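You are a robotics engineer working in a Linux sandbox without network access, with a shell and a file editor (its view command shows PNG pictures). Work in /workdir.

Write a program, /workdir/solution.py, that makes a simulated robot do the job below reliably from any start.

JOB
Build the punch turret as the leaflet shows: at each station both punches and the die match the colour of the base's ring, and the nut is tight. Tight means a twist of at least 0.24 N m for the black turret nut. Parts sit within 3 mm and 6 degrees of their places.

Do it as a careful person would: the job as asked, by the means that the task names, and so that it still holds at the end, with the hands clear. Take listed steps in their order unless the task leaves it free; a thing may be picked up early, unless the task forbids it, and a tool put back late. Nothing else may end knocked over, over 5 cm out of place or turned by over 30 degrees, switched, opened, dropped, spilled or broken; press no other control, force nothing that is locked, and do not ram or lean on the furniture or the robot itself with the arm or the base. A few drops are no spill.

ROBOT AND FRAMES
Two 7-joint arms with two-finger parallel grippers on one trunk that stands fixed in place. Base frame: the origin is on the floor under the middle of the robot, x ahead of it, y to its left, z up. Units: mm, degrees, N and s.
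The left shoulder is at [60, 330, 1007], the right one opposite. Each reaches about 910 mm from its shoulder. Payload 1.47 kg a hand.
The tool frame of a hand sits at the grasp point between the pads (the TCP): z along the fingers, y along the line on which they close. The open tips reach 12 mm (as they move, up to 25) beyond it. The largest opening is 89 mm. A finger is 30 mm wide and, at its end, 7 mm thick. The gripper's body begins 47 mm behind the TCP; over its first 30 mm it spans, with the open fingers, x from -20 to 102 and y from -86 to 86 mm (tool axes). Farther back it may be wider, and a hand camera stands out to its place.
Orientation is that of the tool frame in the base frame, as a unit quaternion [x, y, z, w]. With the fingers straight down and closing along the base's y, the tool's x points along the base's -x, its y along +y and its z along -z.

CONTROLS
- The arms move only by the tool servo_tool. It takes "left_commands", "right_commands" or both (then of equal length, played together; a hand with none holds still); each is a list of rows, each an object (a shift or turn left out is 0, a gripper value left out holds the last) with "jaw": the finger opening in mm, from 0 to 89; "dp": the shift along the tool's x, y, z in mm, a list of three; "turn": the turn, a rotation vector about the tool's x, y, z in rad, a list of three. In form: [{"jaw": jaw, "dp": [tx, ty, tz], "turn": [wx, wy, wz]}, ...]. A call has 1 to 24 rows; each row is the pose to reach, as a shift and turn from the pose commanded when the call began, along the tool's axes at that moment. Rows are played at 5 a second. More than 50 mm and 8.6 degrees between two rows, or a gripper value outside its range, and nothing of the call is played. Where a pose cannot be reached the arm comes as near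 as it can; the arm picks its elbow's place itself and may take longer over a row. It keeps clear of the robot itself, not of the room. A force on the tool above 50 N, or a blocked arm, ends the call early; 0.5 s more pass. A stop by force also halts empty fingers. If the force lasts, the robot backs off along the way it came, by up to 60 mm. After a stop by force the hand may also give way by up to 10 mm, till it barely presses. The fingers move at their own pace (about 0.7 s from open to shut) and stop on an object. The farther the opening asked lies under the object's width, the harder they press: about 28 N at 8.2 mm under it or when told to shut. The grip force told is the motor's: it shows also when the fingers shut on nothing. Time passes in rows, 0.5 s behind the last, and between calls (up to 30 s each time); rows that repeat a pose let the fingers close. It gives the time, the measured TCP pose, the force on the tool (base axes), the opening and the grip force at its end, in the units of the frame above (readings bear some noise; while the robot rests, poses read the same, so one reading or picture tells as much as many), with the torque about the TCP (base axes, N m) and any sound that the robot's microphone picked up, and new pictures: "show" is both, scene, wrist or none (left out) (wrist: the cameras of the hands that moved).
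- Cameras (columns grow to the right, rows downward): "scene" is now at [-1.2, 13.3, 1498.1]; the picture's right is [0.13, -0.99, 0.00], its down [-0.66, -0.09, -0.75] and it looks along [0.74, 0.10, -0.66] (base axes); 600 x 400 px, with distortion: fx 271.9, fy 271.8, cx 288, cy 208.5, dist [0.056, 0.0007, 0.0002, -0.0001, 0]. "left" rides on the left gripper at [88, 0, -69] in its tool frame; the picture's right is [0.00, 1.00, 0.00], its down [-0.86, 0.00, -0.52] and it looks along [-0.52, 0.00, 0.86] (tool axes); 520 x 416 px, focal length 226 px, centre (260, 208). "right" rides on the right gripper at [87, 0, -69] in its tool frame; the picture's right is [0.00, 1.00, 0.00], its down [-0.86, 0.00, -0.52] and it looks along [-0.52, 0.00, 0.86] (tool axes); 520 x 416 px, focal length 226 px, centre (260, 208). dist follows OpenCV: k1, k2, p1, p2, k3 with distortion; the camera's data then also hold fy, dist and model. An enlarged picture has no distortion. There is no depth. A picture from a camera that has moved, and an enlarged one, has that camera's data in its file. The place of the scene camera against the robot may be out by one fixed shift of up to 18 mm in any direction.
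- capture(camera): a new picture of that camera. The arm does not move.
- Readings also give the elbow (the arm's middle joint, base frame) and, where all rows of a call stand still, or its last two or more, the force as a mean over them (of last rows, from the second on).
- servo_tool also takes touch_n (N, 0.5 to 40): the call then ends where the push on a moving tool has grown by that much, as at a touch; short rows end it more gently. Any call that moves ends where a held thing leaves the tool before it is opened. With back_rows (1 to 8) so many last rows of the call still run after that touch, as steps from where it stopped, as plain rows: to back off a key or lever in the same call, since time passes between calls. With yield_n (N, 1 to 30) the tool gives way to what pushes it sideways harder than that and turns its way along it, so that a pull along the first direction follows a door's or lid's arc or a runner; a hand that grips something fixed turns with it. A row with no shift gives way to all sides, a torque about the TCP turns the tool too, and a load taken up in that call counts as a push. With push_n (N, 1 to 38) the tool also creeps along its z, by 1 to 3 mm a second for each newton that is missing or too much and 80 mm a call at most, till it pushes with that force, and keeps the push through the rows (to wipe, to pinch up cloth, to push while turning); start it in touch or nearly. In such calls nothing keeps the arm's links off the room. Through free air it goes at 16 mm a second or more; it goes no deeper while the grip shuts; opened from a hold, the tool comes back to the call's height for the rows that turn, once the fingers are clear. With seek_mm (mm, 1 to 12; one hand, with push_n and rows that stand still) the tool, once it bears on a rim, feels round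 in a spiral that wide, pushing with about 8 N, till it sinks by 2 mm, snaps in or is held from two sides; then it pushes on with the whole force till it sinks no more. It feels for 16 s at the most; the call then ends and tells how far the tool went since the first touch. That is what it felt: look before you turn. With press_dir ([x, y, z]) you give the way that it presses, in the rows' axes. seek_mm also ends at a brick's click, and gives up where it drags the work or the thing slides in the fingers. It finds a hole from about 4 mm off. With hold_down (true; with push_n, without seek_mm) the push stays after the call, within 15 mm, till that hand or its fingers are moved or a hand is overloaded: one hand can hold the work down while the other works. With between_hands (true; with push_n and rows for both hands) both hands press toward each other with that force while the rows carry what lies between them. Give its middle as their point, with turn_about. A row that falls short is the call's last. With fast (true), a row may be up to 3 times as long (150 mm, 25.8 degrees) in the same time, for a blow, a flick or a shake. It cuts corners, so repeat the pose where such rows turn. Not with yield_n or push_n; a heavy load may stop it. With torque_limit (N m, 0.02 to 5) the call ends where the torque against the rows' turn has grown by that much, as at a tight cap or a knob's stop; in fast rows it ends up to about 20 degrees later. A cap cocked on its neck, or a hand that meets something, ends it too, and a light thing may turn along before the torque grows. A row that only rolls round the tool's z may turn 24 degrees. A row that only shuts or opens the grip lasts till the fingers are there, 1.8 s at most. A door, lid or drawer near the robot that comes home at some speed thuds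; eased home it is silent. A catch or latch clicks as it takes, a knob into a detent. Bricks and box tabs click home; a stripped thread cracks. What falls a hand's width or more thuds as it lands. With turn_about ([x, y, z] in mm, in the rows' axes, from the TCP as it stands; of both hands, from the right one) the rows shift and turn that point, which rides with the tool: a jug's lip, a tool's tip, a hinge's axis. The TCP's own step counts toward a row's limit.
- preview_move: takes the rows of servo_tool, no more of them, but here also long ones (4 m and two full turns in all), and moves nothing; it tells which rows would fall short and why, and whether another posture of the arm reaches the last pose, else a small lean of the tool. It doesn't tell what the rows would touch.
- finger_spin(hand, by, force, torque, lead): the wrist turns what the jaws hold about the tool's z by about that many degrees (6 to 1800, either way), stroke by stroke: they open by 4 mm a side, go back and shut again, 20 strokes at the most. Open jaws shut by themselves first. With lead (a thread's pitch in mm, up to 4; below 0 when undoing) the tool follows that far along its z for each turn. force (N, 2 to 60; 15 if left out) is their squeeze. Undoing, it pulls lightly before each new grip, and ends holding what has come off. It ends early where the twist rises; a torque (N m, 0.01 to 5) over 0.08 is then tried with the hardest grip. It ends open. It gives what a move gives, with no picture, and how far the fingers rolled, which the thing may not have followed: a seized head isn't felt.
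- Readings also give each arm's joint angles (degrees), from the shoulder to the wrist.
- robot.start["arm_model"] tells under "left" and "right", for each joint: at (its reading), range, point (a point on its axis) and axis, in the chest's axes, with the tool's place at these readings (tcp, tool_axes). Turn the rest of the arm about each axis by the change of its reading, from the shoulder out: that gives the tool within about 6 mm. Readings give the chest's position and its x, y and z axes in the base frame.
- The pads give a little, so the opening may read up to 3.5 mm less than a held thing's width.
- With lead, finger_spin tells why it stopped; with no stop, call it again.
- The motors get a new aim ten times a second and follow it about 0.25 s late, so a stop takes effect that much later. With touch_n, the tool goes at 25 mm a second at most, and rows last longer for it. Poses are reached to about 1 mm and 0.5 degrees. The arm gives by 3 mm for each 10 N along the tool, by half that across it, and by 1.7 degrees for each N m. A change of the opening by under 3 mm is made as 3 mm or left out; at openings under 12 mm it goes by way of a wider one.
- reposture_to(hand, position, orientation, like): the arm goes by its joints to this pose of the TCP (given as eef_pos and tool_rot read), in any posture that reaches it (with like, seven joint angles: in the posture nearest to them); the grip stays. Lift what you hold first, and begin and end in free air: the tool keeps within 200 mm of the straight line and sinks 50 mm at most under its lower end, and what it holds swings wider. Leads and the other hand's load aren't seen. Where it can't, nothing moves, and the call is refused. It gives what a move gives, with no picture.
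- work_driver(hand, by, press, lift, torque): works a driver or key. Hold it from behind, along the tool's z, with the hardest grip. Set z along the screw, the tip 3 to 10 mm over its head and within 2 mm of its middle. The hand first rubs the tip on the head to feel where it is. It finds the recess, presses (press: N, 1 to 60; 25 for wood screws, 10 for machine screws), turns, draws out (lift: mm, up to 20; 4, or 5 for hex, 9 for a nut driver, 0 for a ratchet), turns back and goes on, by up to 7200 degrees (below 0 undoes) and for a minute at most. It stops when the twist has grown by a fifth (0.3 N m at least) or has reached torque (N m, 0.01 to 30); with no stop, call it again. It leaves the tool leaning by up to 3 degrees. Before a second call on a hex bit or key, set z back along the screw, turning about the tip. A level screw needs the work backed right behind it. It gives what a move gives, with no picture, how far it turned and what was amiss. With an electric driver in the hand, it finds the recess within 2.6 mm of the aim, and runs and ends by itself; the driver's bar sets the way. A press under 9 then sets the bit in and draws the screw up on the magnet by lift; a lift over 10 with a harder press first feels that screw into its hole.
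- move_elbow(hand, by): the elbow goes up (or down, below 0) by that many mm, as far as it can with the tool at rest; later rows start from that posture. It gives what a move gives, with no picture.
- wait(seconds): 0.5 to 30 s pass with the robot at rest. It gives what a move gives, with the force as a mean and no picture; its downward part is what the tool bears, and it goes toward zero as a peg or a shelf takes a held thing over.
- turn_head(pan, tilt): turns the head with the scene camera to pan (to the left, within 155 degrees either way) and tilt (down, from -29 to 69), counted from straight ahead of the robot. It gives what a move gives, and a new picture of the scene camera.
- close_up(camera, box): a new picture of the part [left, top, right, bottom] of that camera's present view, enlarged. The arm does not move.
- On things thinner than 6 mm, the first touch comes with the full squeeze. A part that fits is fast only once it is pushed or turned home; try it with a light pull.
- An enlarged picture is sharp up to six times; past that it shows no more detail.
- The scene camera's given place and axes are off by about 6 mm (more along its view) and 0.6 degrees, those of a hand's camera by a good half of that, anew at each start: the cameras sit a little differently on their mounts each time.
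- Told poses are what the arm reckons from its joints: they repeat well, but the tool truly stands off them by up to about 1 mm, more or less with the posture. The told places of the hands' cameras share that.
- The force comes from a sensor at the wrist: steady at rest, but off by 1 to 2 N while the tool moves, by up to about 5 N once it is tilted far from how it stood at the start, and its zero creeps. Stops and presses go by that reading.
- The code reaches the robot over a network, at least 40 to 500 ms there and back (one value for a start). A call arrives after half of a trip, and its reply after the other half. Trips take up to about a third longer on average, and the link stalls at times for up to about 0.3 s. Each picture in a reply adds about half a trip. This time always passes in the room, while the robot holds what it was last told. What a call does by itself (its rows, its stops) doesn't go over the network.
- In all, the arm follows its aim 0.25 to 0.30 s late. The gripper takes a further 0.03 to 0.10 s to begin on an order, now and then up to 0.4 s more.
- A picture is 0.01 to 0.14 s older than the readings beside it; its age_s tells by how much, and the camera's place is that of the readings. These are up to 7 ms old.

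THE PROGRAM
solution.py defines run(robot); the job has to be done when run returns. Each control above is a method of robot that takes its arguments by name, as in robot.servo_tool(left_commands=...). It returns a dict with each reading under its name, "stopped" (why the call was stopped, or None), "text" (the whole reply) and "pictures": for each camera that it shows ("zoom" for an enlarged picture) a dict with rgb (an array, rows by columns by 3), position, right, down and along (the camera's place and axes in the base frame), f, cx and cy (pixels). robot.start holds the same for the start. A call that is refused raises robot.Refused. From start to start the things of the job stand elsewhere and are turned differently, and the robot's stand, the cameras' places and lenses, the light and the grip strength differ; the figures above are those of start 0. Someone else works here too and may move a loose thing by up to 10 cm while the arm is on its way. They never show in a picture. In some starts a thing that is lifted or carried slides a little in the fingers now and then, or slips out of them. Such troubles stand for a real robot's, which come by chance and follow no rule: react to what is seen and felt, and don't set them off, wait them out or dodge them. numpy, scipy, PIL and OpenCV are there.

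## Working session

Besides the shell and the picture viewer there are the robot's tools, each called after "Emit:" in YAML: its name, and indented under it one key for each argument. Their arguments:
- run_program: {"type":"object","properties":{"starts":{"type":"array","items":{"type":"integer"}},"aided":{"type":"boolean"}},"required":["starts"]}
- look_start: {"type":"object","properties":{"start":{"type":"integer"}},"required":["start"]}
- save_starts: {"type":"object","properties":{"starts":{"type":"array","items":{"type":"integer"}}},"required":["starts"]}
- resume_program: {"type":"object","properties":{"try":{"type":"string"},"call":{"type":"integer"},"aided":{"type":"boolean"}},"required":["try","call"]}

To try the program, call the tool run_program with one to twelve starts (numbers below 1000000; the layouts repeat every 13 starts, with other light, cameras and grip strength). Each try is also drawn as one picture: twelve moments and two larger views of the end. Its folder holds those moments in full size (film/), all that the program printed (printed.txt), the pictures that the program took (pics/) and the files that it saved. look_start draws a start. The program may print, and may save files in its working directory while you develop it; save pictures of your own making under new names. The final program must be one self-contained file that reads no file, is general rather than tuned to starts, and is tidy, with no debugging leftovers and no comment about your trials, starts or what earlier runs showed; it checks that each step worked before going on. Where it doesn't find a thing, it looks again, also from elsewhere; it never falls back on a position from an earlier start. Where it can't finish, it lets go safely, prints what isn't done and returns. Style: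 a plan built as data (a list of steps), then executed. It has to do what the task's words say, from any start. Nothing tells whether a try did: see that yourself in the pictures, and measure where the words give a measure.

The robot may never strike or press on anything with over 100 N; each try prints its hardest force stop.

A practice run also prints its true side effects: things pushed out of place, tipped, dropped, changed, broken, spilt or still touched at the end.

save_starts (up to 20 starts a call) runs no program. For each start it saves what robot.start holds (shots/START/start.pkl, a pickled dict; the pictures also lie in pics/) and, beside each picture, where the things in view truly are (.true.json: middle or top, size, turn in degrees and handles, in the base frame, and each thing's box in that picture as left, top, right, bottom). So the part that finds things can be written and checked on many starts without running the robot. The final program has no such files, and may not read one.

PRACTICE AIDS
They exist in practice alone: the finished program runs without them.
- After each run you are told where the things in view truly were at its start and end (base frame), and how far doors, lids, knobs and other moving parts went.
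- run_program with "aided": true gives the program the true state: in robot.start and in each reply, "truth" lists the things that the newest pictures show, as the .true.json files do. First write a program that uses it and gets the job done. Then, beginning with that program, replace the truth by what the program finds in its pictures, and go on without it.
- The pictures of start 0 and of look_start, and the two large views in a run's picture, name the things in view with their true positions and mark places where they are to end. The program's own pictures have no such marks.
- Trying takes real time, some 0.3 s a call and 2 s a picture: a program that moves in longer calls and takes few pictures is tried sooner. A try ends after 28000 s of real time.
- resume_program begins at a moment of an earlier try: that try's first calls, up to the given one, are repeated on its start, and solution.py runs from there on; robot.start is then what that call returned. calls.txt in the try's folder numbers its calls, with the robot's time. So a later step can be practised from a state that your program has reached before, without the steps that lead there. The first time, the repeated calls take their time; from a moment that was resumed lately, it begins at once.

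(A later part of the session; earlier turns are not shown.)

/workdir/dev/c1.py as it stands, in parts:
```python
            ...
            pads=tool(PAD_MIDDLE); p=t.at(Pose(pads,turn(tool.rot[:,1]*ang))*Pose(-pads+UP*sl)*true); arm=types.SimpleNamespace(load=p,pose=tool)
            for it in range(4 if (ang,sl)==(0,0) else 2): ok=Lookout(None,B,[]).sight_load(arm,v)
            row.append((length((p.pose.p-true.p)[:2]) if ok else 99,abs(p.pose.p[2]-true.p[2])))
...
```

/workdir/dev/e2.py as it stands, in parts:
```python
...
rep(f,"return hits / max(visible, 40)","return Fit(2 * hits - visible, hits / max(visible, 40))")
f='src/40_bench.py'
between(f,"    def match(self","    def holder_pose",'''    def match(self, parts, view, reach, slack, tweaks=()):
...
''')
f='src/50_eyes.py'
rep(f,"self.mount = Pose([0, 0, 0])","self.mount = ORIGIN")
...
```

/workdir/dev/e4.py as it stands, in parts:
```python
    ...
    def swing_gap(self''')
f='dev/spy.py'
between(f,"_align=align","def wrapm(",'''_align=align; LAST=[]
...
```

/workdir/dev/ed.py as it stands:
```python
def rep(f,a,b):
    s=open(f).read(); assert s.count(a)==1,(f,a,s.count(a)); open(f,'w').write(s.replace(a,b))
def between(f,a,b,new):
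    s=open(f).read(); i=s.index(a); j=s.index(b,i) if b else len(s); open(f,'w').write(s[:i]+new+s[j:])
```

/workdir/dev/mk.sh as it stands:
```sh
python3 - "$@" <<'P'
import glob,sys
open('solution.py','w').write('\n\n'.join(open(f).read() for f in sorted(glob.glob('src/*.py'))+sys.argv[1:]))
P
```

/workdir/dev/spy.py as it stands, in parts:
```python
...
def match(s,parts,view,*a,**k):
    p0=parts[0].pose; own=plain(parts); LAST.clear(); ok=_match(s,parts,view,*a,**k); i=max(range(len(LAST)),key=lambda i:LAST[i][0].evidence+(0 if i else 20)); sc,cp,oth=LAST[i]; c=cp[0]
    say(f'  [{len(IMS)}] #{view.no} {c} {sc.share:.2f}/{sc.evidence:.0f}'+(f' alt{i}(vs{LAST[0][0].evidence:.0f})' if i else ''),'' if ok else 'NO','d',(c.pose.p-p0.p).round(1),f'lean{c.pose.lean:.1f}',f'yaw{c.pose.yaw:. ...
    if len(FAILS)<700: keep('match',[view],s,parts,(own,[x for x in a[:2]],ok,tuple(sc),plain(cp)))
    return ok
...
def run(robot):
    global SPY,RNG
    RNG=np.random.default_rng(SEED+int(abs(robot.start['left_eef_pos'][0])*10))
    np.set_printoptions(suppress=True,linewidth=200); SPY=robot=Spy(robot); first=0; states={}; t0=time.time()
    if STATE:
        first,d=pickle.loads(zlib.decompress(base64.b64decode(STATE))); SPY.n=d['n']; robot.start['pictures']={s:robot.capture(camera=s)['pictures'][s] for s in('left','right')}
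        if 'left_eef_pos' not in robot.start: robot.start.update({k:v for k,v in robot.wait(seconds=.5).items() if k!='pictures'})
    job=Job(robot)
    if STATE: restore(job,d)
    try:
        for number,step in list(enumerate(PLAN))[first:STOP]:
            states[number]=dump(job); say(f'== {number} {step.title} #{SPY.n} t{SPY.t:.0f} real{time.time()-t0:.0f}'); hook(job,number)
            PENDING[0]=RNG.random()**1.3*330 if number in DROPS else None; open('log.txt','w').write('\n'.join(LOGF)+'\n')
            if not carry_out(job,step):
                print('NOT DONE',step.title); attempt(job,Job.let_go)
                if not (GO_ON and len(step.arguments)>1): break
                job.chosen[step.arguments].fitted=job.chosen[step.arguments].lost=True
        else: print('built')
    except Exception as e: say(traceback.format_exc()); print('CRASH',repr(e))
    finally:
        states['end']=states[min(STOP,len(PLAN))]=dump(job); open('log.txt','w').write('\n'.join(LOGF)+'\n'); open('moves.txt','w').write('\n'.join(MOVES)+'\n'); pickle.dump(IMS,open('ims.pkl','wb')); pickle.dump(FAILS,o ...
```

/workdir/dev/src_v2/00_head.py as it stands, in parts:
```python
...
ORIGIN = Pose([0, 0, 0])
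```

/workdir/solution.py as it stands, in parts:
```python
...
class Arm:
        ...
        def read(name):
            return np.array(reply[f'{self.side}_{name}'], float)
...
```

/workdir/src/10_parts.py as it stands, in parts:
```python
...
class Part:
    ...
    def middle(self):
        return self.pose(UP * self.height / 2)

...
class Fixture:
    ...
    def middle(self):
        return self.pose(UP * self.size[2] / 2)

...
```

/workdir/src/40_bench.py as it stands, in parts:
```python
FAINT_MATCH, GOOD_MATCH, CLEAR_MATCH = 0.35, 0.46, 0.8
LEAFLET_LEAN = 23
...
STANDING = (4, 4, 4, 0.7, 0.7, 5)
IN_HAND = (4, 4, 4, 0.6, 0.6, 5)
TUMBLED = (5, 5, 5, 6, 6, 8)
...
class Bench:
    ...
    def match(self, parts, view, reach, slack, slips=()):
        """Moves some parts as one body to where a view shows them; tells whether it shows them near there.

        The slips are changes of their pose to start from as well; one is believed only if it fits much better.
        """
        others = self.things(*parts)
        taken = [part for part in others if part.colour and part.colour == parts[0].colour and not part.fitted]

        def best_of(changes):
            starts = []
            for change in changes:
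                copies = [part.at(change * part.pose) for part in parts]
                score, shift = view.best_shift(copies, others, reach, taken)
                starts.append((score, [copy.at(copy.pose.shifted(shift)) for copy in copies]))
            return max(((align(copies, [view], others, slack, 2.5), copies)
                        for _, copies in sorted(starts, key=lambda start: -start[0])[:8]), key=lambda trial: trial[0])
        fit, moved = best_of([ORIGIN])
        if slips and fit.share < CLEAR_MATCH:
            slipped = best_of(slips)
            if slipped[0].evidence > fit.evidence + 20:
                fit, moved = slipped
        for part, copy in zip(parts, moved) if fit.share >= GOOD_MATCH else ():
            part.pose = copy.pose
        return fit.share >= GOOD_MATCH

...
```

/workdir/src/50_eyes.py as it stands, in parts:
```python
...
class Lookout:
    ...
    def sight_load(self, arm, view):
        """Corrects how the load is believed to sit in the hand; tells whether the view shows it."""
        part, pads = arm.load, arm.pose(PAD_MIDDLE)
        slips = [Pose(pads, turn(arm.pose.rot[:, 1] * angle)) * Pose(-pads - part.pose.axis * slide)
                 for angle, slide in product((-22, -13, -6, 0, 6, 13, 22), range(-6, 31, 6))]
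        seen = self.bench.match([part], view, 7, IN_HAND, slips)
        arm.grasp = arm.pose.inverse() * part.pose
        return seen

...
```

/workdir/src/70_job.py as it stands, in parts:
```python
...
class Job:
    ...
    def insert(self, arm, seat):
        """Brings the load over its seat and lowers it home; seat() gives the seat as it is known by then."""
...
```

```bash
cd /workdir; sed -i 's/^SL=.*/SL=eval(os.environ.get("SL","((0,0),(0,4),(0,10),(0,20),(3,0),(-3,0),(6,0),(-6,0),(12,3),(-12,3))"))/; s/range(4 if (ang,sl)==(0,0) else 2)/range(2)/' dev/c1.py; export SL='((0,0),)'; V='[(.8,3,10,.9),(.8,3,20,.8)]'; (for k in 'lower punch' die spacer; do timeout 280 python3 dev/c1.py "$k" 2 "$V"; done & for k in 'die table' guide nut 'upper punch'; do timeout 200 python3 dev/c1.py "$k" 1 "$V"; done; wait)
```

```text
die table 15 (0.8, 3, 10, 0.9) xy90 [0.7] bad [0] z>3 [0]
die table 15 (0.8, 3, 20, 0.8) xy90 [0.6] bad [0] z>3 [0]
lower punch 46 (0.8, 3, 10, 0.9) xy90 [0.3] bad [0] z>3 [0]
guide 15 (0.8, 3, 10, 0.9) xy90 [0.3] bad [0] z>3 [0]
guide 15 (0.8, 3, 20, 0.8) xy90 [0.3] bad [0] z>3 [0]
upper punch 37 (0.8, 3, 10, 0.9) xy90 [9.9] bad [8] z>3 [0]
lower punch 46 (0.8, 3, 20, 0.8) xy90 [0.3] bad [0] z>3 [0]
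die 34 (0.8, 3, 10, 0.9) xy90 [0.2] bad [0] z>3 [0]
die 34 (0.8, 3, 20, 0.8) xy90 [0.2] bad [0] z>3 [0]
upper punch 37 (0.8, 3, 20, 0.8) xy90 [0.6] bad [1] z>3 [0]
spacer 6 (0.8, 3, 10, 0.9) xy90 [0.1] bad [0] z>3 [0]
spacer 6 (0.8, 3, 20, 0.8) xy90 [0.1] bad [0] z>3 [0]Traceback (most recent call last):
  File "/workdir/dev/c1.py", line 43, in <module>
    R=np.array(rows); print(kind,len(C),(nom,lo,gain,clear),'xy90',np.percentile(R[...,0],85,0).round(1),'bad',(R[...,0]>2.5).sum(0),'z>3',(R[...,1]>3).sum(0),flush=True)
                                                                                 ~^^^^^^^
IndexError: index 0 is out of bounds for axis 0 with size 0
```

```bash
cd /workdir; cat > dev/_e.py <<'E'
import sys; sys.path.insert(0,'dev')
from ed import *
rep('src/40_bench.py','IN_HAND = (4, 4, 4, 0.6, 0.6, 5)','IN_HAND = (4, 4, 4, 0.8, 0.8, 5)\nSLIPPED = (4, 4, 4, 3, 3, 5)')
rep('src/40_bench.py','0.35, 0.46, 0.8','0.35, 0.46, 0.9')
rep('src/40_bench.py','def best_of(changes):','def best_of(changes, slack):')
rep('src/40_bench.py','best_of([ORIGIN])','best_of([ORIGIN], slack)')
rep('src/40_bench.py','best_of(slips)','best_of(slips, SLIPPED)')
rep('src/40_bench.py','fit.evidence + 20','fit.evidence + 12')
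rep('src/50_eyes.py','''        seen = self.bench.match([part], view, 7, IN_HAND, slips)
''','''        hangs_by_its_head = pads[2] - part.middle[2] > 45
        seen = self.bench.match([part], view, 7, IN_HAND, () if hangs_by_its_head else slips)
''')
rep('dev/spy.py','(0 if i else 20)','(0 if i else 12)')
E
python3 dev/_e.py; cat > dev/_r.py <<'E'
STOP=99
DROPS=(6,11,14,16,19,21); GO_ON=True; SEED=1
E
sh dev/mk.sh dev/spy.py dev/_r.py; python3 dev/sim.py q 11 2>&1 | tail -3
```

```text
start 11 [593.  94. 890.] -29.000000000000004
lower punch at the far right  ['r t-60 h0 c11.4', 'h102 d0']  9 [216, 184, 152, 119] 2s
```

```bash
cd /workdir; python3 - <<'E'
import sys; sys.path.insert(0,'dev')
from ed import *
rep('dev/spy.py',"    global SPY,RNG\n","    global SPY,RNG,DROPS\n")
rep('dev/spy.py',"    np.set_printoptions(","    if isinstance(DROPS,int): DROPS=sorted(RNG.choice([5,6,7,8,9,10,11,12,13,14,15,16,18,19,20,21],DROPS,replace=False).tolist()); print('drops',DROPS)\n    np.set_printoptions(")
E
cat > dev/_r.py <<'E'
STOP=99
DROPS=3; GO_ON=True; SEED=1
E
sh dev/mk.sh dev/spy.py dev/_r.py; python3 -c "import ast;ast.parse(open('solution.py').read())"
```

```text
(no output)
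```

Emit:
run_program:
  starts: [14,15,18,19,20,22,24,25]
  aided: true

```text
start 14: the program ran to its end; ended at 1367 s after 795 calls; force stops 0; side effects: none; picture: runs/029_start14/film.png
truly, at the start (base frame, mm): turret base middle [584.0, 91.0, 998.0], turned -103.0 degrees; silver die table middle [544.0, 332.0, 924.0], turned -87.0 degrees; blue punch guide middle [714.0, 342.0, 918.0], turned -87.0 degrees; brass turret spacer middle [851.0, 310.0, 921.0], turned -87.0 degrees; green lower punch middle [554.0, -94.0, 943.0], turned -78.0 degrees; green die middle [481.0, -110.0, 909.0], turned -78.0 degrees; green upper punch middle [637.0, -76.0, 945.0], turned -78.0 degrees; red lower punch middle [580.0, -215.0, 943.0], turned -78.0 degrees; red die middle [506.0, -231.0, 909.0], turned -78.0 degrees; red upper punch middle [663.0, -198.0, 945.0], turned -78.0 degrees; green lower punch middle [567.0, -155.0, 943.0], turned -78.0 degrees; green die middle [494.0, -170.0, 909.0], turned -78.0 degrees; green upper punch middle [650.0, -137.0, 945.0], turned -78.0 degrees; red lower punch middle [593.0, -276.0, 943.0], turned -78.0 degrees; red die middle [519.0, -292.0, 909.0], turned -78.0 degrees; red upper punch middle [676.0, -258.0, 945.0], turned -78.0 degrees
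truly, at the end (base frame, mm): turret base middle [575.0, 98.0, 998.0], turned -94.0 degrees; silver die table middle [575.0, 97.0, 993.0], turned -94.0 degrees; blue punch guide middle [575.0, 97.0, 1078.0], turned -94.0 degrees; brass turret spacer middle [575.0, 98.0, 1039.0], turned -86.0 degrees; green lower punch middle [545.0, 133.0, 949.0], turned -87.0 degrees; green die middle [544.0, 133.0, 992.0], turned -74.0 degrees; green upper punch middle [544.0, 132.0, 1045.0], turned -136.0 degrees; red lower punch middle [611.0, 128.0, 949.0], turned 167.0 degrees; red die middle [610.0, 128.0, 992.0], turned -133.0 degrees; red upper punch middle [540.0, 67.0, 1045.0], turned -80.0 degrees; green lower punch middle [605.0, 62.0, 949.0], turned -28.0 degrees; green die middle [605.0, 62.0, 992.0], turned -44.0 degrees; green upper punch middle [605.0, 62.0, 1045.0], turned -68.0 degrees; red lower punch middle [540.0, 67.0, 949.0], turned -87.0 degrees; red die middle [539.0, 67.0, 992.0], turned -170.0 degrees; red upper punch middle [610.0, 128.0, 1045.0], turned -75.0 degrees
drops [8, 12, 14]
Setback the red lower punch slipped out of the left hand
Setback the red die slipped out of the right hand
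Setback the spacer slipped out of the left hand
built

start 15: the program ran to its end; ended at 1393 s after 833 calls; force stops 0; side effects: none; picture: runs/029_start15/film.png
truly, at the start (base frame, mm): turret base middle [585.0, 110.0, 998.0], turned -87.0 degrees; silver die table middle [513.0, 307.0, 924.0], turned -87.0 degrees; blue punch guide middle [683.0, 315.0, 918.0], turned -87.0 degrees; brass turret spacer middle [819.0, 282.0, 921.0], turned -87.0 degrees; green lower punch middle [588.0, -75.0, 943.0], turned -88.0 degrees; green die middle [514.0, -78.0, 909.0], turned -88.0 degrees; green upper punch middle [673.0, -72.0, 945.0], turned -88.0 degrees; red lower punch middle [593.0, -199.0, 943.0], turned -88.0 degrees; red die middle [518.0, -202.0, 909.0], turned -88.0 degrees; red upper punch middle [678.0, -196.0, 945.0], turned -88.0 degrees; green lower punch middle [591.0, -137.0, 943.0], turned -88.0 degrees; green die middle [516.0, -140.0, 909.0], turned -88.0 degrees; green upper punch middle [676.0, -134.0, 945.0], turned -88.0 degrees; red lower punch middle [596.0, -261.0, 943.0], turned -88.0 degrees; red die middle [521.0, -264.0, 909.0], turned -88.0 degrees; red upper punch middle [681.0, -258.0, 945.0], turned -88.0 degrees
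truly, at the end (base frame, mm): turret base middle [580.0, 98.0, 998.0], turned -93.0 degrees; silver die table middle [580.0, 98.0, 993.0], turned -93.0 degrees; blue punch guide middle [580.0, 97.0, 1078.0], turned -93.0 degrees; brass turret spacer middle [581.0, 98.0, 1039.0], turned -84.0 degrees; green lower punch middle [549.0, 132.0, 949.0], turned -93.0 degrees; green die middle [548.0, 132.0, 992.0], turned -105.0 degrees; green upper punch middle [549.0, 132.0, 1045.0], turned -127.0 degrees; red lower punch middle [615.0, 129.0, 949.0], turned -155.0 degrees; red die middle [615.0, 129.0, 992.0], turned -153.0 degrees; red upper punch middle [546.0, 66.0, 1045.0], turned -87.0 degrees; green lower punch middle [611.0, 63.0, 949.0], turned 0.0 degrees; green die middle [612.0, 63.0, 992.0], turned -42.0 degrees; green upper punch middle [612.0, 62.0, 1045.0], turned -71.0 degrees; red lower punch middle [546.0, 66.0, 949.0], turned -95.0 degrees; red die middle [545.0, 66.0, 992.0], turned -107.0 degrees; red upper punch middle [615.0, 129.0, 1045.0], turned -78.0 degrees
drops [11, 14, 16]
Setback the green die slipped out of the left hand
Setback the spacer slipped out of the left hand
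Setback the nut slipped out of the left hand
Setback the green upper punch does not sit right
built

start 18: the program ran to its end; ended at 1859 s after 1106 calls; force stops 0; side effects: none; picture: runs/029_start18/film.png
truly, at the start (base frame, mm): turret base middle [663.0, 92.0, 998.0], turned -99.0 degrees; silver die table middle [563.0, 316.0, 924.0], turned -87.0 degrees; blue punch guide middle [733.0, 324.0, 918.0], turned -87.0 degrees; brass turret spacer middle [870.0, 291.0, 921.0], turned -87.0 degrees; green lower punch middle [561.0, -84.0, 943.0], turned -88.0 degrees; green die middle [486.0, -87.0, 909.0], turned -88.0 degrees; green upper punch middle [646.0, -81.0, 945.0], turned -88.0 degrees; red lower punch middle [566.0, -208.0, 943.0], turned -88.0 degrees; red die middle [491.0, -211.0, 909.0], turned -88.0 degrees; red upper punch middle [651.0, -205.0, 945.0], turned -88.0 degrees; green lower punch middle [564.0, -146.0, 943.0], turned -88.0 degrees; green die middle [489.0, -149.0, 909.0], turned -88.0 degrees; green upper punch middle [648.0, -143.0, 945.0], turned -88.0 degrees; red lower punch middle [569.0, -270.0, 943.0], turned -88.0 degrees; red die middle [494.0, -273.0, 909.0], turned -88.0 degrees; red upper punch middle [654.0, -267.0, 945.0], turned -88.0 degrees
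truly, at the end (base frame, mm): turret base middle [579.0, 96.0, 998.0], turned -94.0 degrees; silver die table middle [579.0, 96.0, 993.0], turned -94.0 degrees; blue punch guide middle [579.0, 96.0, 1078.0], turned -94.0 degrees; brass turret spacer middle [579.0, 96.0, 1039.0], turned -91.0 degrees; green lower punch middle [548.0, 132.0, 949.0], turned -82.0 degrees; green die middle [548.0, 131.0, 992.0], turned -89.0 degrees; green upper punch middle [547.0, 131.0, 1045.0], turned -128.0 degrees; red lower punch middle [614.0, 127.0, 949.0], turned -156.0 degrees; red die middle [614.0, 127.0, 992.0], turned -144.0 degrees; red upper punch middle [543.0, 65.0, 1045.0], turned -117.0 degrees; green lower punch middle [610.0, 61.0, 949.0], turned -38.0 degrees; green die middle [610.0, 60.0, 992.0], turned -47.0 degrees; green upper punch middle [610.0, 60.0, 1045.0], turned -81.0 degrees; red lower punch middle [543.0, 65.0, 949.0], turned -97.0 degrees; red die middle [543.0, 65.0, 992.0], turned -100.0 degrees; red upper punch middle [614.0, 128.0, 1045.0], turned -78.0 degrees
drops [9, 10, 15]
Setback the die table slipped out of the left hand
Setback the green die is not where it was
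Setback the green die slipped out of the right hand
Setback the red die slipped out of the right hand
Setback the guide slipped out of the left hand
Setback the green upper punch slipped out of the left hand
Setback the red upper punch slipped out of the right hand
Setback the red upper punch does not come to rest where it can be taken
Setback the red upper punch does not sit right
built

start 19: the program ran to its end; ended at 1325 s after 865 calls; force stops 1, the hardest at 50 N; side effects: none; picture: runs/029_start19/film.png
truly, at the start (base frame, mm): turret base middle [584.0, 109.0, 998.0], turned -113.0 degrees; silver die table middle [527.0, 321.0, 924.0], turned -81.0 degrees; blue punch guide middle [695.0, 347.0, 918.0], turned -81.0 degrees; brass turret spacer middle [834.0, 329.0, 921.0], turned -81.0 degrees; green lower punch middle [555.0, -62.0, 943.0], turned -88.0 degrees; green die middle [480.0, -65.0, 909.0], turned -88.0 degrees; green upper punch middle [640.0, -59.0, 945.0], turned -88.0 degrees; red lower punch middle [560.0, -186.0, 943.0], turned -88.0 degrees; red die middle [485.0, -189.0, 909.0], turned -88.0 degrees; red upper punch middle [645.0, -183.0, 945.0], turned -88.0 degrees; green lower punch middle [557.0, -124.0, 943.0], turned -88.0 degrees; green die middle [482.0, -127.0, 909.0], turned -88.0 degrees; green upper punch middle [642.0, -121.0, 945.0], turned -88.0 degrees; red lower punch middle [562.0, -248.0, 943.0], turned -88.0 degrees; red die middle [487.0, -251.0, 909.0], turned -88.0 degrees; red upper punch middle [647.0, -244.0, 945.0], turned -88.0 degrees
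truly, at the end (base frame, mm): turret base middle [575.0, 101.0, 998.0], turned -93.0 degrees; silver die table middle [575.0, 101.0, 993.0], turned -91.0 degrees; blue punch guide middle [575.0, 101.0, 1078.0], turned -91.0 degrees; brass turret spacer middle [576.0, 101.0, 1039.0], turned -87.0 degrees; green lower punch middle [543.0, 135.0, 949.0], turned -81.0 degrees; green die middle [543.0, 135.0, 992.0], turned -125.0 degrees; green upper punch middle [543.0, 135.0, 1045.0], turned -146.0 degrees; red lower punch middle [609.0, 133.0, 949.0], turned -155.0 degrees; red die middle [609.0, 133.0, 992.0], turned -146.0 degrees; red upper punch middle [542.0, 69.0, 1045.0], turned -89.0 degrees; green lower punch middle [607.0, 67.0, 949.0], turned -8.0 degrees; green die middle [608.0, 67.0, 992.0], turned -38.0 degrees; green upper punch middle [608.0, 67.0, 1045.0], turned -78.0 degrees; red lower punch middle [541.0, 69.0, 949.0], turned -95.0 degrees; red die middle [541.0, 69.0, 992.0], turned -106.0 degrees; red upper punch middle [609.0, 133.0, 1045.0], turned -132.0 degrees
drops [5, 10, 11]
Setback the base is not where it was
Setback the green lower punch slipped out of the right hand
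Setback the green die slipped out of the right hand
Setback the green die slipped out of the left hand
Setback the left arm was stopped: stopped (left hand): the force on the tool passed its limit at 50 N (the readings are from after the stop); the commanded pose is now the measured one
built

start 20: the program ran to its end; ended at 1260 s after 829 calls; force stops 0; side effects: none; picture: runs/029_start20/film.png
truly, at the start (base frame, mm): turret base middle [619.0, 105.0, 998.0], turned -85.0 degrees; silver die table middle [564.0, 327.0, 924.0], turned -84.0 degrees; blue punch guide middle [733.0, 345.0, 918.0], turned -84.0 degrees; brass turret spacer middle [872.0, 320.0, 921.0], turned -84.0 degrees; green lower punch middle [615.0, -73.0, 943.0], turned -103.0 degrees; green die middle [542.0, -55.0, 909.0], turned -103.0 degrees; green upper punch middle [697.0, -93.0, 945.0], turned -103.0 degrees; red lower punch middle [586.0, -193.0, 943.0], turned -103.0 degrees; red die middle [513.0, -176.0, 909.0], turned -103.0 degrees; red upper punch middle [669.0, -213.0, 945.0], turned -103.0 degrees; green lower punch middle [600.0, -133.0, 943.0], turned -103.0 degrees; green die middle [527.0, -116.0, 909.0], turned -103.0 degrees; green upper punch middle [683.0, -153.0, 945.0], turned -103.0 degrees; red lower punch middle [572.0, -254.0, 943.0], turned -103.0 degrees; red die middle [499.0, -236.0, 909.0], turned -103.0 degrees; red upper punch middle [654.0, -273.0, 945.0], turned -103.0 degrees
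truly, at the end (base frame, mm): turret base middle [578.0, 100.0, 998.0], turned -92.0 degrees; silver die table middle [579.0, 100.0, 993.0], turned -92.0 degrees; blue punch guide middle [578.0, 100.0, 1078.0], turned -92.0 degrees; brass turret spacer middle [579.0, 100.0, 1039.0], turned -96.0 degrees; green lower punch middle [547.0, 135.0, 949.0], turned -81.0 degrees; green die middle [547.0, 135.0, 992.0], turned -153.0 degrees; green upper punch middle [546.0, 134.0, 1045.0], turned -150.0 degrees; red lower punch middle [613.0, 131.0, 949.0], turned 146.0 degrees; red die middle [613.0, 132.0, 992.0], turned -174.0 degrees; red upper punch middle [544.0, 69.0, 1045.0], turned -107.0 degrees; green lower punch middle [610.0, 66.0, 949.0], turned 25.0 degrees; green die middle [610.0, 66.0, 992.0], turned -54.0 degrees; green upper punch middle [610.0, 66.0, 1045.0], turned -124.0 degrees; red lower punch middle [544.0, 69.0, 949.0], turned -71.0 degrees; red die middle [544.0, 69.0, 992.0], turned -88.0 degrees; red upper punch middle [614.0, 132.0, 1045.0], turned -122.0 degrees
drops [6, 8, 12]
Setback the green lower punch slipped out of the left hand
Setback the red lower punch slipped out of the left hand
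Setback the green die is not where it was
Setback the red die slipped out of the right hand
built

start 22: the program ran to its end; ended at 1374 s after 796 calls; force stops 0; side effects: none; picture: runs/029_start22/film.png
truly, at the start (base frame, mm): turret base middle [652.0, 86.0, 998.0], turned -96.0 degrees; silver die table middle [507.0, 307.0, 924.0], turned -87.0 degrees; blue punch guide middle [676.0, 316.0, 918.0], turned -87.0 degrees; brass turret spacer middle [813.0, 283.0, 921.0], turned -87.0 degrees; green lower punch middle [574.0, -102.0, 943.0], turned -92.0 degrees; green die middle [499.0, -99.0, 909.0], turned -92.0 degrees; green upper punch middle [659.0, -105.0, 945.0], turned -92.0 degrees; red lower punch middle [569.0, -225.0, 943.0], turned -92.0 degrees; red die middle [494.0, -223.0, 909.0], turned -92.0 degrees; red upper punch middle [654.0, -229.0, 945.0], turned -92.0 degrees; green lower punch middle [571.0, -164.0, 943.0], turned -92.0 degrees; green die middle [497.0, -161.0, 909.0], turned -92.0 degrees; green upper punch middle [656.0, -167.0, 945.0], turned -92.0 degrees; red lower punch middle [567.0, -287.0, 943.0], turned -92.0 degrees; red die middle [492.0, -285.0, 909.0], turned -92.0 degrees; red upper punch middle [652.0, -291.0, 945.0], turned -92.0 degrees
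truly, at the end (base frame, mm): turret base middle [578.0, 100.0, 998.0], turned -93.0 degrees; silver die table middle [579.0, 101.0, 993.0], turned -93.0 degrees; blue punch guide middle [578.0, 100.0, 1078.0], turned -93.0 degrees; brass turret spacer middle [578.0, 100.0, 1039.0], turned -90.0 degrees; green lower punch middle [547.0, 136.0, 949.0], turned -95.0 degrees; green die middle [547.0, 135.0, 992.0], turned -93.0 degrees; green upper punch middle [547.0, 135.0, 1045.0], turned -128.0 degrees; red lower punch middle [614.0, 132.0, 949.0], turned -149.0 degrees; red die middle [613.0, 132.0, 992.0], turned -143.0 degrees; red upper punch middle [543.0, 69.0, 1045.0], turned -107.0 degrees; green lower punch middle [610.0, 66.0, 949.0], turned 10.0 degrees; green die middle [610.0, 66.0, 992.0], turned -93.0 degrees; green upper punch middle [609.0, 66.0, 1045.0], turned -86.0 degrees; red lower punch middle [544.0, 69.0, 949.0], turned -101.0 degrees; red die middle [544.0, 69.0, 992.0], turned -112.0 degrees; red upper punch middle [613.0, 131.0, 1045.0], turned -166.0 degrees
drops [8, 9, 18]
Setback the red lower punch slipped out of the left hand
Setback the die table slipped out of the left hand
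Setback the red upper punch slipped out of the right hand
built

start 24: the program ran to its end; ended at 1179 s after 785 calls; force stops 0; side effects: none; picture: runs/029_start24/film.png
truly, at the start (base frame, mm): turret base middle [593.0, 94.0, 998.0], turned -119.0 degrees; silver die table middle [512.0, 340.0, 924.0], turned -87.0 degrees; blue punch guide middle [682.0, 349.0, 918.0], turned -87.0 degrees; brass turret spacer middle [819.0, 317.0, 921.0], turned -87.0 degrees; green lower punch middle [594.0, -71.0, 943.0], turned -90.0 degrees; green die middle [519.0, -71.0, 909.0], turned -90.0 degrees; green upper punch middle [679.0, -72.0, 945.0], turned -90.0 degrees; red lower punch middle [593.0, -195.0, 943.0], turned -90.0 degrees; red die middle [518.0, -195.0, 909.0], turned -90.0 degrees; red upper punch middle [678.0, -196.0, 945.0], turned -90.0 degrees; green lower punch middle [593.0, -133.0, 943.0], turned -90.0 degrees; green die middle [518.0, -133.0, 909.0], turned -90.0 degrees; green upper punch middle [678.0, -134.0, 945.0], turned -90.0 degrees; red lower punch middle [593.0, -257.0, 943.0], turned -90.0 degrees; red die middle [518.0, -257.0, 909.0], turned -90.0 degrees; red upper punch middle [678.0, -258.0, 945.0], turned -90.0 degrees
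truly, at the end (base frame, mm): turret base middle [578.0, 101.0, 998.0], turned -95.0 degrees; silver die table middle [578.0, 102.0, 993.0], turned -96.0 degrees; blue punch guide middle [578.0, 102.0, 1078.0], turned -95.0 degrees; brass turret spacer middle [579.0, 101.0, 1039.0], turned -86.0 degrees; green lower punch middle [549.0, 138.0, 949.0], turned -101.0 degrees; green die middle [548.0, 138.0, 992.0], turned -136.0 degrees; green upper punch middle [547.0, 137.0, 1045.0], turned -141.0 degrees; red lower punch middle [614.0, 131.0, 949.0], turned -161.0 degrees; red die middle [614.0, 132.0, 992.0], turned -148.0 degrees; red upper punch middle [541.0, 71.0, 1045.0], turned -102.0 degrees; green lower punch middle [608.0, 65.0, 949.0], turned 5.0 degrees; green die middle [608.0, 66.0, 992.0], turned -93.0 degrees; green upper punch middle [609.0, 66.0, 1045.0], turned -68.0 degrees; red lower punch middle [542.0, 71.0, 949.0], turned -101.0 degrees; red die middle [542.0, 72.0, 992.0], turned -111.0 degrees; red upper punch middle [614.0, 132.0, 1045.0], turned -88.0 degrees
drops [9, 11, 16]
Setback the die table slipped out of the left hand
Setback the green die slipped out of the left hand
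Setback the nut slipped out of the left hand
built

start 25: the program ran to its end; ended at 1128 s after 808 calls; force stops 0; side effects: none; picture: runs/029_start25/film.png
truly, at the start (base frame, mm): turret base middle [669.0, 103.0, 998.0], turned -79.0 degrees; silver die table middle [521.0, 322.0, 924.0], turned -81.0 degrees; blue punch guide middle [689.0, 350.0, 918.0], turned -81.0 degrees; brass turret spacer middle [828.0, 332.0, 921.0], turned -81.0 degrees; green lower punch middle [560.0, -85.0, 943.0], turned -75.0 degrees; green die middle [487.0, -105.0, 909.0], turned -75.0 degrees; green upper punch middle [642.0, -63.0, 945.0], turned -75.0 degrees; red lower punch middle [592.0, -205.0, 943.0], turned -75.0 degrees; red die middle [519.0, -225.0, 909.0], turned -75.0 degrees; red upper punch middle [674.0, -183.0, 945.0], turned -75.0 degrees; green lower punch middle [576.0, -145.0, 943.0], turned -75.0 degrees; green die middle [503.0, -165.0, 909.0], turned -75.0 degrees; green upper punch middle [658.0, -123.0, 945.0], turned -75.0 degrees; red lower punch middle [608.0, -265.0, 943.0], turned -75.0 degrees; red die middle [535.0, -285.0, 909.0], turned -75.0 degrees; red upper punch middle [690.0, -243.0, 945.0], turned -75.0 degrees
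truly, at the end (base frame, mm): turret base middle [579.0, 100.0, 998.0], turned -93.0 degrees; silver die table middle [578.0, 99.0, 993.0], turned -93.0 degrees; blue punch guide middle [579.0, 99.0, 1078.0], turned -93.0 degrees; brass turret spacer middle [579.0, 99.0, 1039.0], turned -84.0 degrees; green lower punch middle [548.0, 135.0, 949.0], turned -68.0 degrees; green die middle [547.0, 135.0, 992.0], turned -65.0 degrees; green upper punch middle [548.0, 135.0, 1045.0], turned -132.0 degrees; red lower punch middle [614.0, 131.0, 949.0], turned -144.0 degrees; red die middle [614.0, 131.0, 992.0], turned -140.0 degrees; red upper punch middle [544.0, 68.0, 1045.0], turned -67.0 degrees; green lower punch middle [610.0, 65.0, 949.0], turned -25.0 degrees; green die middle [610.0, 64.0, 992.0], turned -95.0 degrees; green upper punch middle [610.0, 64.0, 1045.0], turned -71.0 degrees; red lower punch middle [544.0, 68.0, 949.0], turned -74.0 degrees; red die middle [544.0, 68.0, 992.0], turned -92.0 degrees; red upper punch middle [614.0, 131.0, 1045.0], turned -66.0 degrees
drops [14, 16, 21]
Setback the red die is not where it was
Setback the spacer slipped out of the left hand
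Setback the nut slipped out of the left hand
Setback the red upper punch slipped out of the right hand
built
```

```bash
cd /workdir; grep -n "SETBACK" runs/029_start19/log.txt; grep -B12 -A22 "left arm was stopped" runs/029_start19/log.txt | cut -c1-200; grep -B6 -A6 "base is not" runs/029_start19/log.txt | cut -c1-170
```

```text
5:SETBACK #18 t24 the base is not where it was
42:SETBACK #128 t170 the green lower punch slipped out of the right hand
137:SETBACK #384 t555 the green die slipped out of the right hand
161:SETBACK #455 t650 the green die slipped out of the left hand
195:SETBACK #549 t776 the left arm was stopped: stopped (left hand): the force on the tool passed its limit at 50 N (the readings are from after the stop); the commanded pose is now the measured one
  [118] #527 red die 0.99/143  d [-0.4  0.1 -0.5] lean0.3  err[1.6 0.6 1.1] tilt0
  [119] #527 die table 0.71/234  d [2.6 0.5 0.7] lean0.1 yaw-2.3 err[2.3 0.4 0.7] tilt0 dyaw-0.3
  [120] #531 red die 0.98/139  d [ 0.2 -0.2  0.1] lean0.3  err[2.3 0.2 0.2] tilt0
  [121] #531 die table 0.78/291  d [ 0.2 -0.5 -0.1] lean0.1 yaw-2.3 err[ 2.5 -0.1  0.7] tilt0 dyaw-0.3
   #536 servo_tool [ 533.1   60.5 1027.7] F [-0.2, 0.7, -0.5] w 29.3 stopped in row 4 (right hand): the force on the tool changed by as muc 
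  [122] #539 red die 0.99/142  d [-0.2 -0.   0.4] lean0.4  err[ 1.8 -0.   1.1] tilt0
  seated True over 7.9 drop 7.0 h43
  [123] #544 die table 0.76/279  d [-0.   0.2  0. ] lean0.2 yaw-2.3 err[2.5 0.2 0.7] tilt0 dyaw-0.3
  [124] #544 red die 1.00/163  d [-0.2 -0.5  0.3] lean0.1  err[ 1.7 -0.3  0.6] tilt0
== 13 fit the die at the far left #544 t765 real1373
   OFF #549 left dt1.9 way40 off57 [ -1. -27.  20. 108.  -1.  70.  20.] -> [ 37.  14.   2. 128. -42. -27.  28.] got [ 19.  -6.  12. 126. -16.  30.  14.] at [ 460. -147.  986.] stopped (left hand): the
   #549 reposture_to [ 534.1   55.2 1027.5] F [-2.0, 0.8, 4.5] w 45.5 stopped (left hand): the force on the tool passed its limit at 50 N (t 
SETBACK #549 t776 the left arm was stopped: stopped (left hand): the force on the tool passed its limit at 50 N (the readings are from after the stop); the commanded pose is now the measured one
  [125] #556 red die 0.99/162  d [ 1.4  0.1 -0.5] lean0.0  err[ 0.1  0.9 -0.5] tilt0
  [126] #559 red die 0.99/165  d [-0.2 -0.3  0.1] lean0.0  err[-0.1  0.7 -0.4] tilt0
  grip left w29.3 h-60 c8.6 [ 41  27   0 122 -32 -32  18]
  [127] #563 red die 0.99/141  d [-1.1 -0.7  0.2] lean0.0  err[-0.2  0.2  0.1] tilt0
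   OFF #566 left dt1.5 way31 off12 [-23.  27.  68. 134. -14. -14. -17.] -> [-54.  35.  95. 144. -13. -10. -30.] got [-54.  35.  93. 143. -26. -10. -19.] at [ 445.  -62. 1008.] None | stops so far: 1, 
  [128] #574 red die 0.99/143  d [ 0.2 -0.7 -0.5] lean0.2  err[-0.7  1.  -0.9] tilt0
  [129] #574 die table 0.78/336  d [-2.4  0.8 -0.4] lean0.2 yaw-0.6 err[0.  0.9 0.2] tilt0 dyaw0.4
  [130] #578 red die 0.99/144  d [-0.1  0.2  0. ] lean0.1  err[-0.5  1.  -0.6] tilt0
  [131] #578 die table 0.88/386  d [-0.1  0.1  0. ] lean0.2 yaw-0.6 err[-0.1  1.   0.3] tilt0 dyaw0.4
  [132] #582 red die 0.99/144  d [0.3 0.1 0.3] lean0.1  err[-0.2  0.7 -0.5] tilt0
  seated True over 7.7 drop 6.9 h-116
  [133] #587 die table 0.89/450  d [0.3 0.1 0.1] lean0.2 yaw-0.8 err[0.2 1.1 0.3] tilt0 dyaw0.2
  [134] #587 red die 1.00/162  d [ 0.  -0.3 -0.3] lean0.0  err[-0.1  0.6 -0.4] tilt0
== 14 fit the spacer #587 t821 real1491
  [135] #592 spacer 0.98/201  d [-0.6 -0.1  0.9] lean0.3  err[-0.6  0.1  0.8] tilt0
  [136] #595 spacer 1.00/190  d [ 0.2  0.4 -0.5] lean0.3  err[-0.4  0.5  0.4] tilt0
  grip left w34.8 h-20 c6.2 [ -5  38   5  84  42  19 -57]
  [137] #600 spacer 0.93/113  d [-0.5 -1.   0.1] lean0.3  err[-0.6  0.2 -0.1] tilt0
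  [138] #609 spacer 0.97/126  d [ 0.1  0.2 -0.3] lean0.1  err[-1.1  0.  -0.7] tilt0
  [139] #609 die table 0.75/250  d [-0.2 -0.6 -0.5] lean0.2 yaw-1.0 err[ 0.   0.5 -0.1] tilt0 dyaw0.0
  [140] #613 spacer 0.95/120  d [ 0.1 -0.2  0.3] lean0.1  err[-1.   0.1 -0.1] tilt0
  [141] #613 die table 0.80/200  d [-0.  -0.1  0.3] lean0.1 yaw-0.9 err[0.  0.4 0.1] tilt0 dyaw0.1
== 0 calibrate the right hand camera #0 t0 real0
  weak stock base Fit(evidence=np.float64(74.69039534366493), share=np.float64(0.5503987903343667))
  [0] #12 base 1.00/911  d [-29.5  -1.   -1.7] lean0.5 yaw-22.7 err[-3.   0.1 -0.4] tilt0 dyaw0.3
  [1] #18 base 0.22/-487 NO d [  3.7 -14.4  -2.8] lean0.2 yaw-23.2 err[-87.2 -32.1  -2.8] tilt0 dyaw-0.2
SETBACK #18 t24 the base is not where it was
  weak stock base Fit(evidence=np.float64(87.41402341351181), share=np.float64(0.5609480161003138))
  [2] #33 base 0.99/906  d [-32.5  -1.   -2. ] lean0.5 yaw-22.9 err[-2.3  0.9 -0.8] tilt0 dyaw0.1
  [3] #38 base 0.98/849  d [ 3.   2.2 -2.2] lean0.5 yaw-22.8 err[ 0.   2.7 -2.2] tilt0 dyaw0.2
  [4] #42 base 0.99/808  d [-0.7 -6.7 -2.2] lean0.5 yaw-22.7 err[ 0.1 -2.6 -2.2] tilt0 dyaw0.3
  [5] #46 base 0.99/804  d [-1.2  3.9 -1.4] lean0.5 yaw-22.7 err[-1.   0.4 -1.4] tilt0 dyaw0.3
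  [6] #49 base 0.99/858  d [-0.6  3.  -1. ] lean0.6 yaw-22.9 err[-1.9  2.9 -1. ] tilt0 dyaw0.1
```

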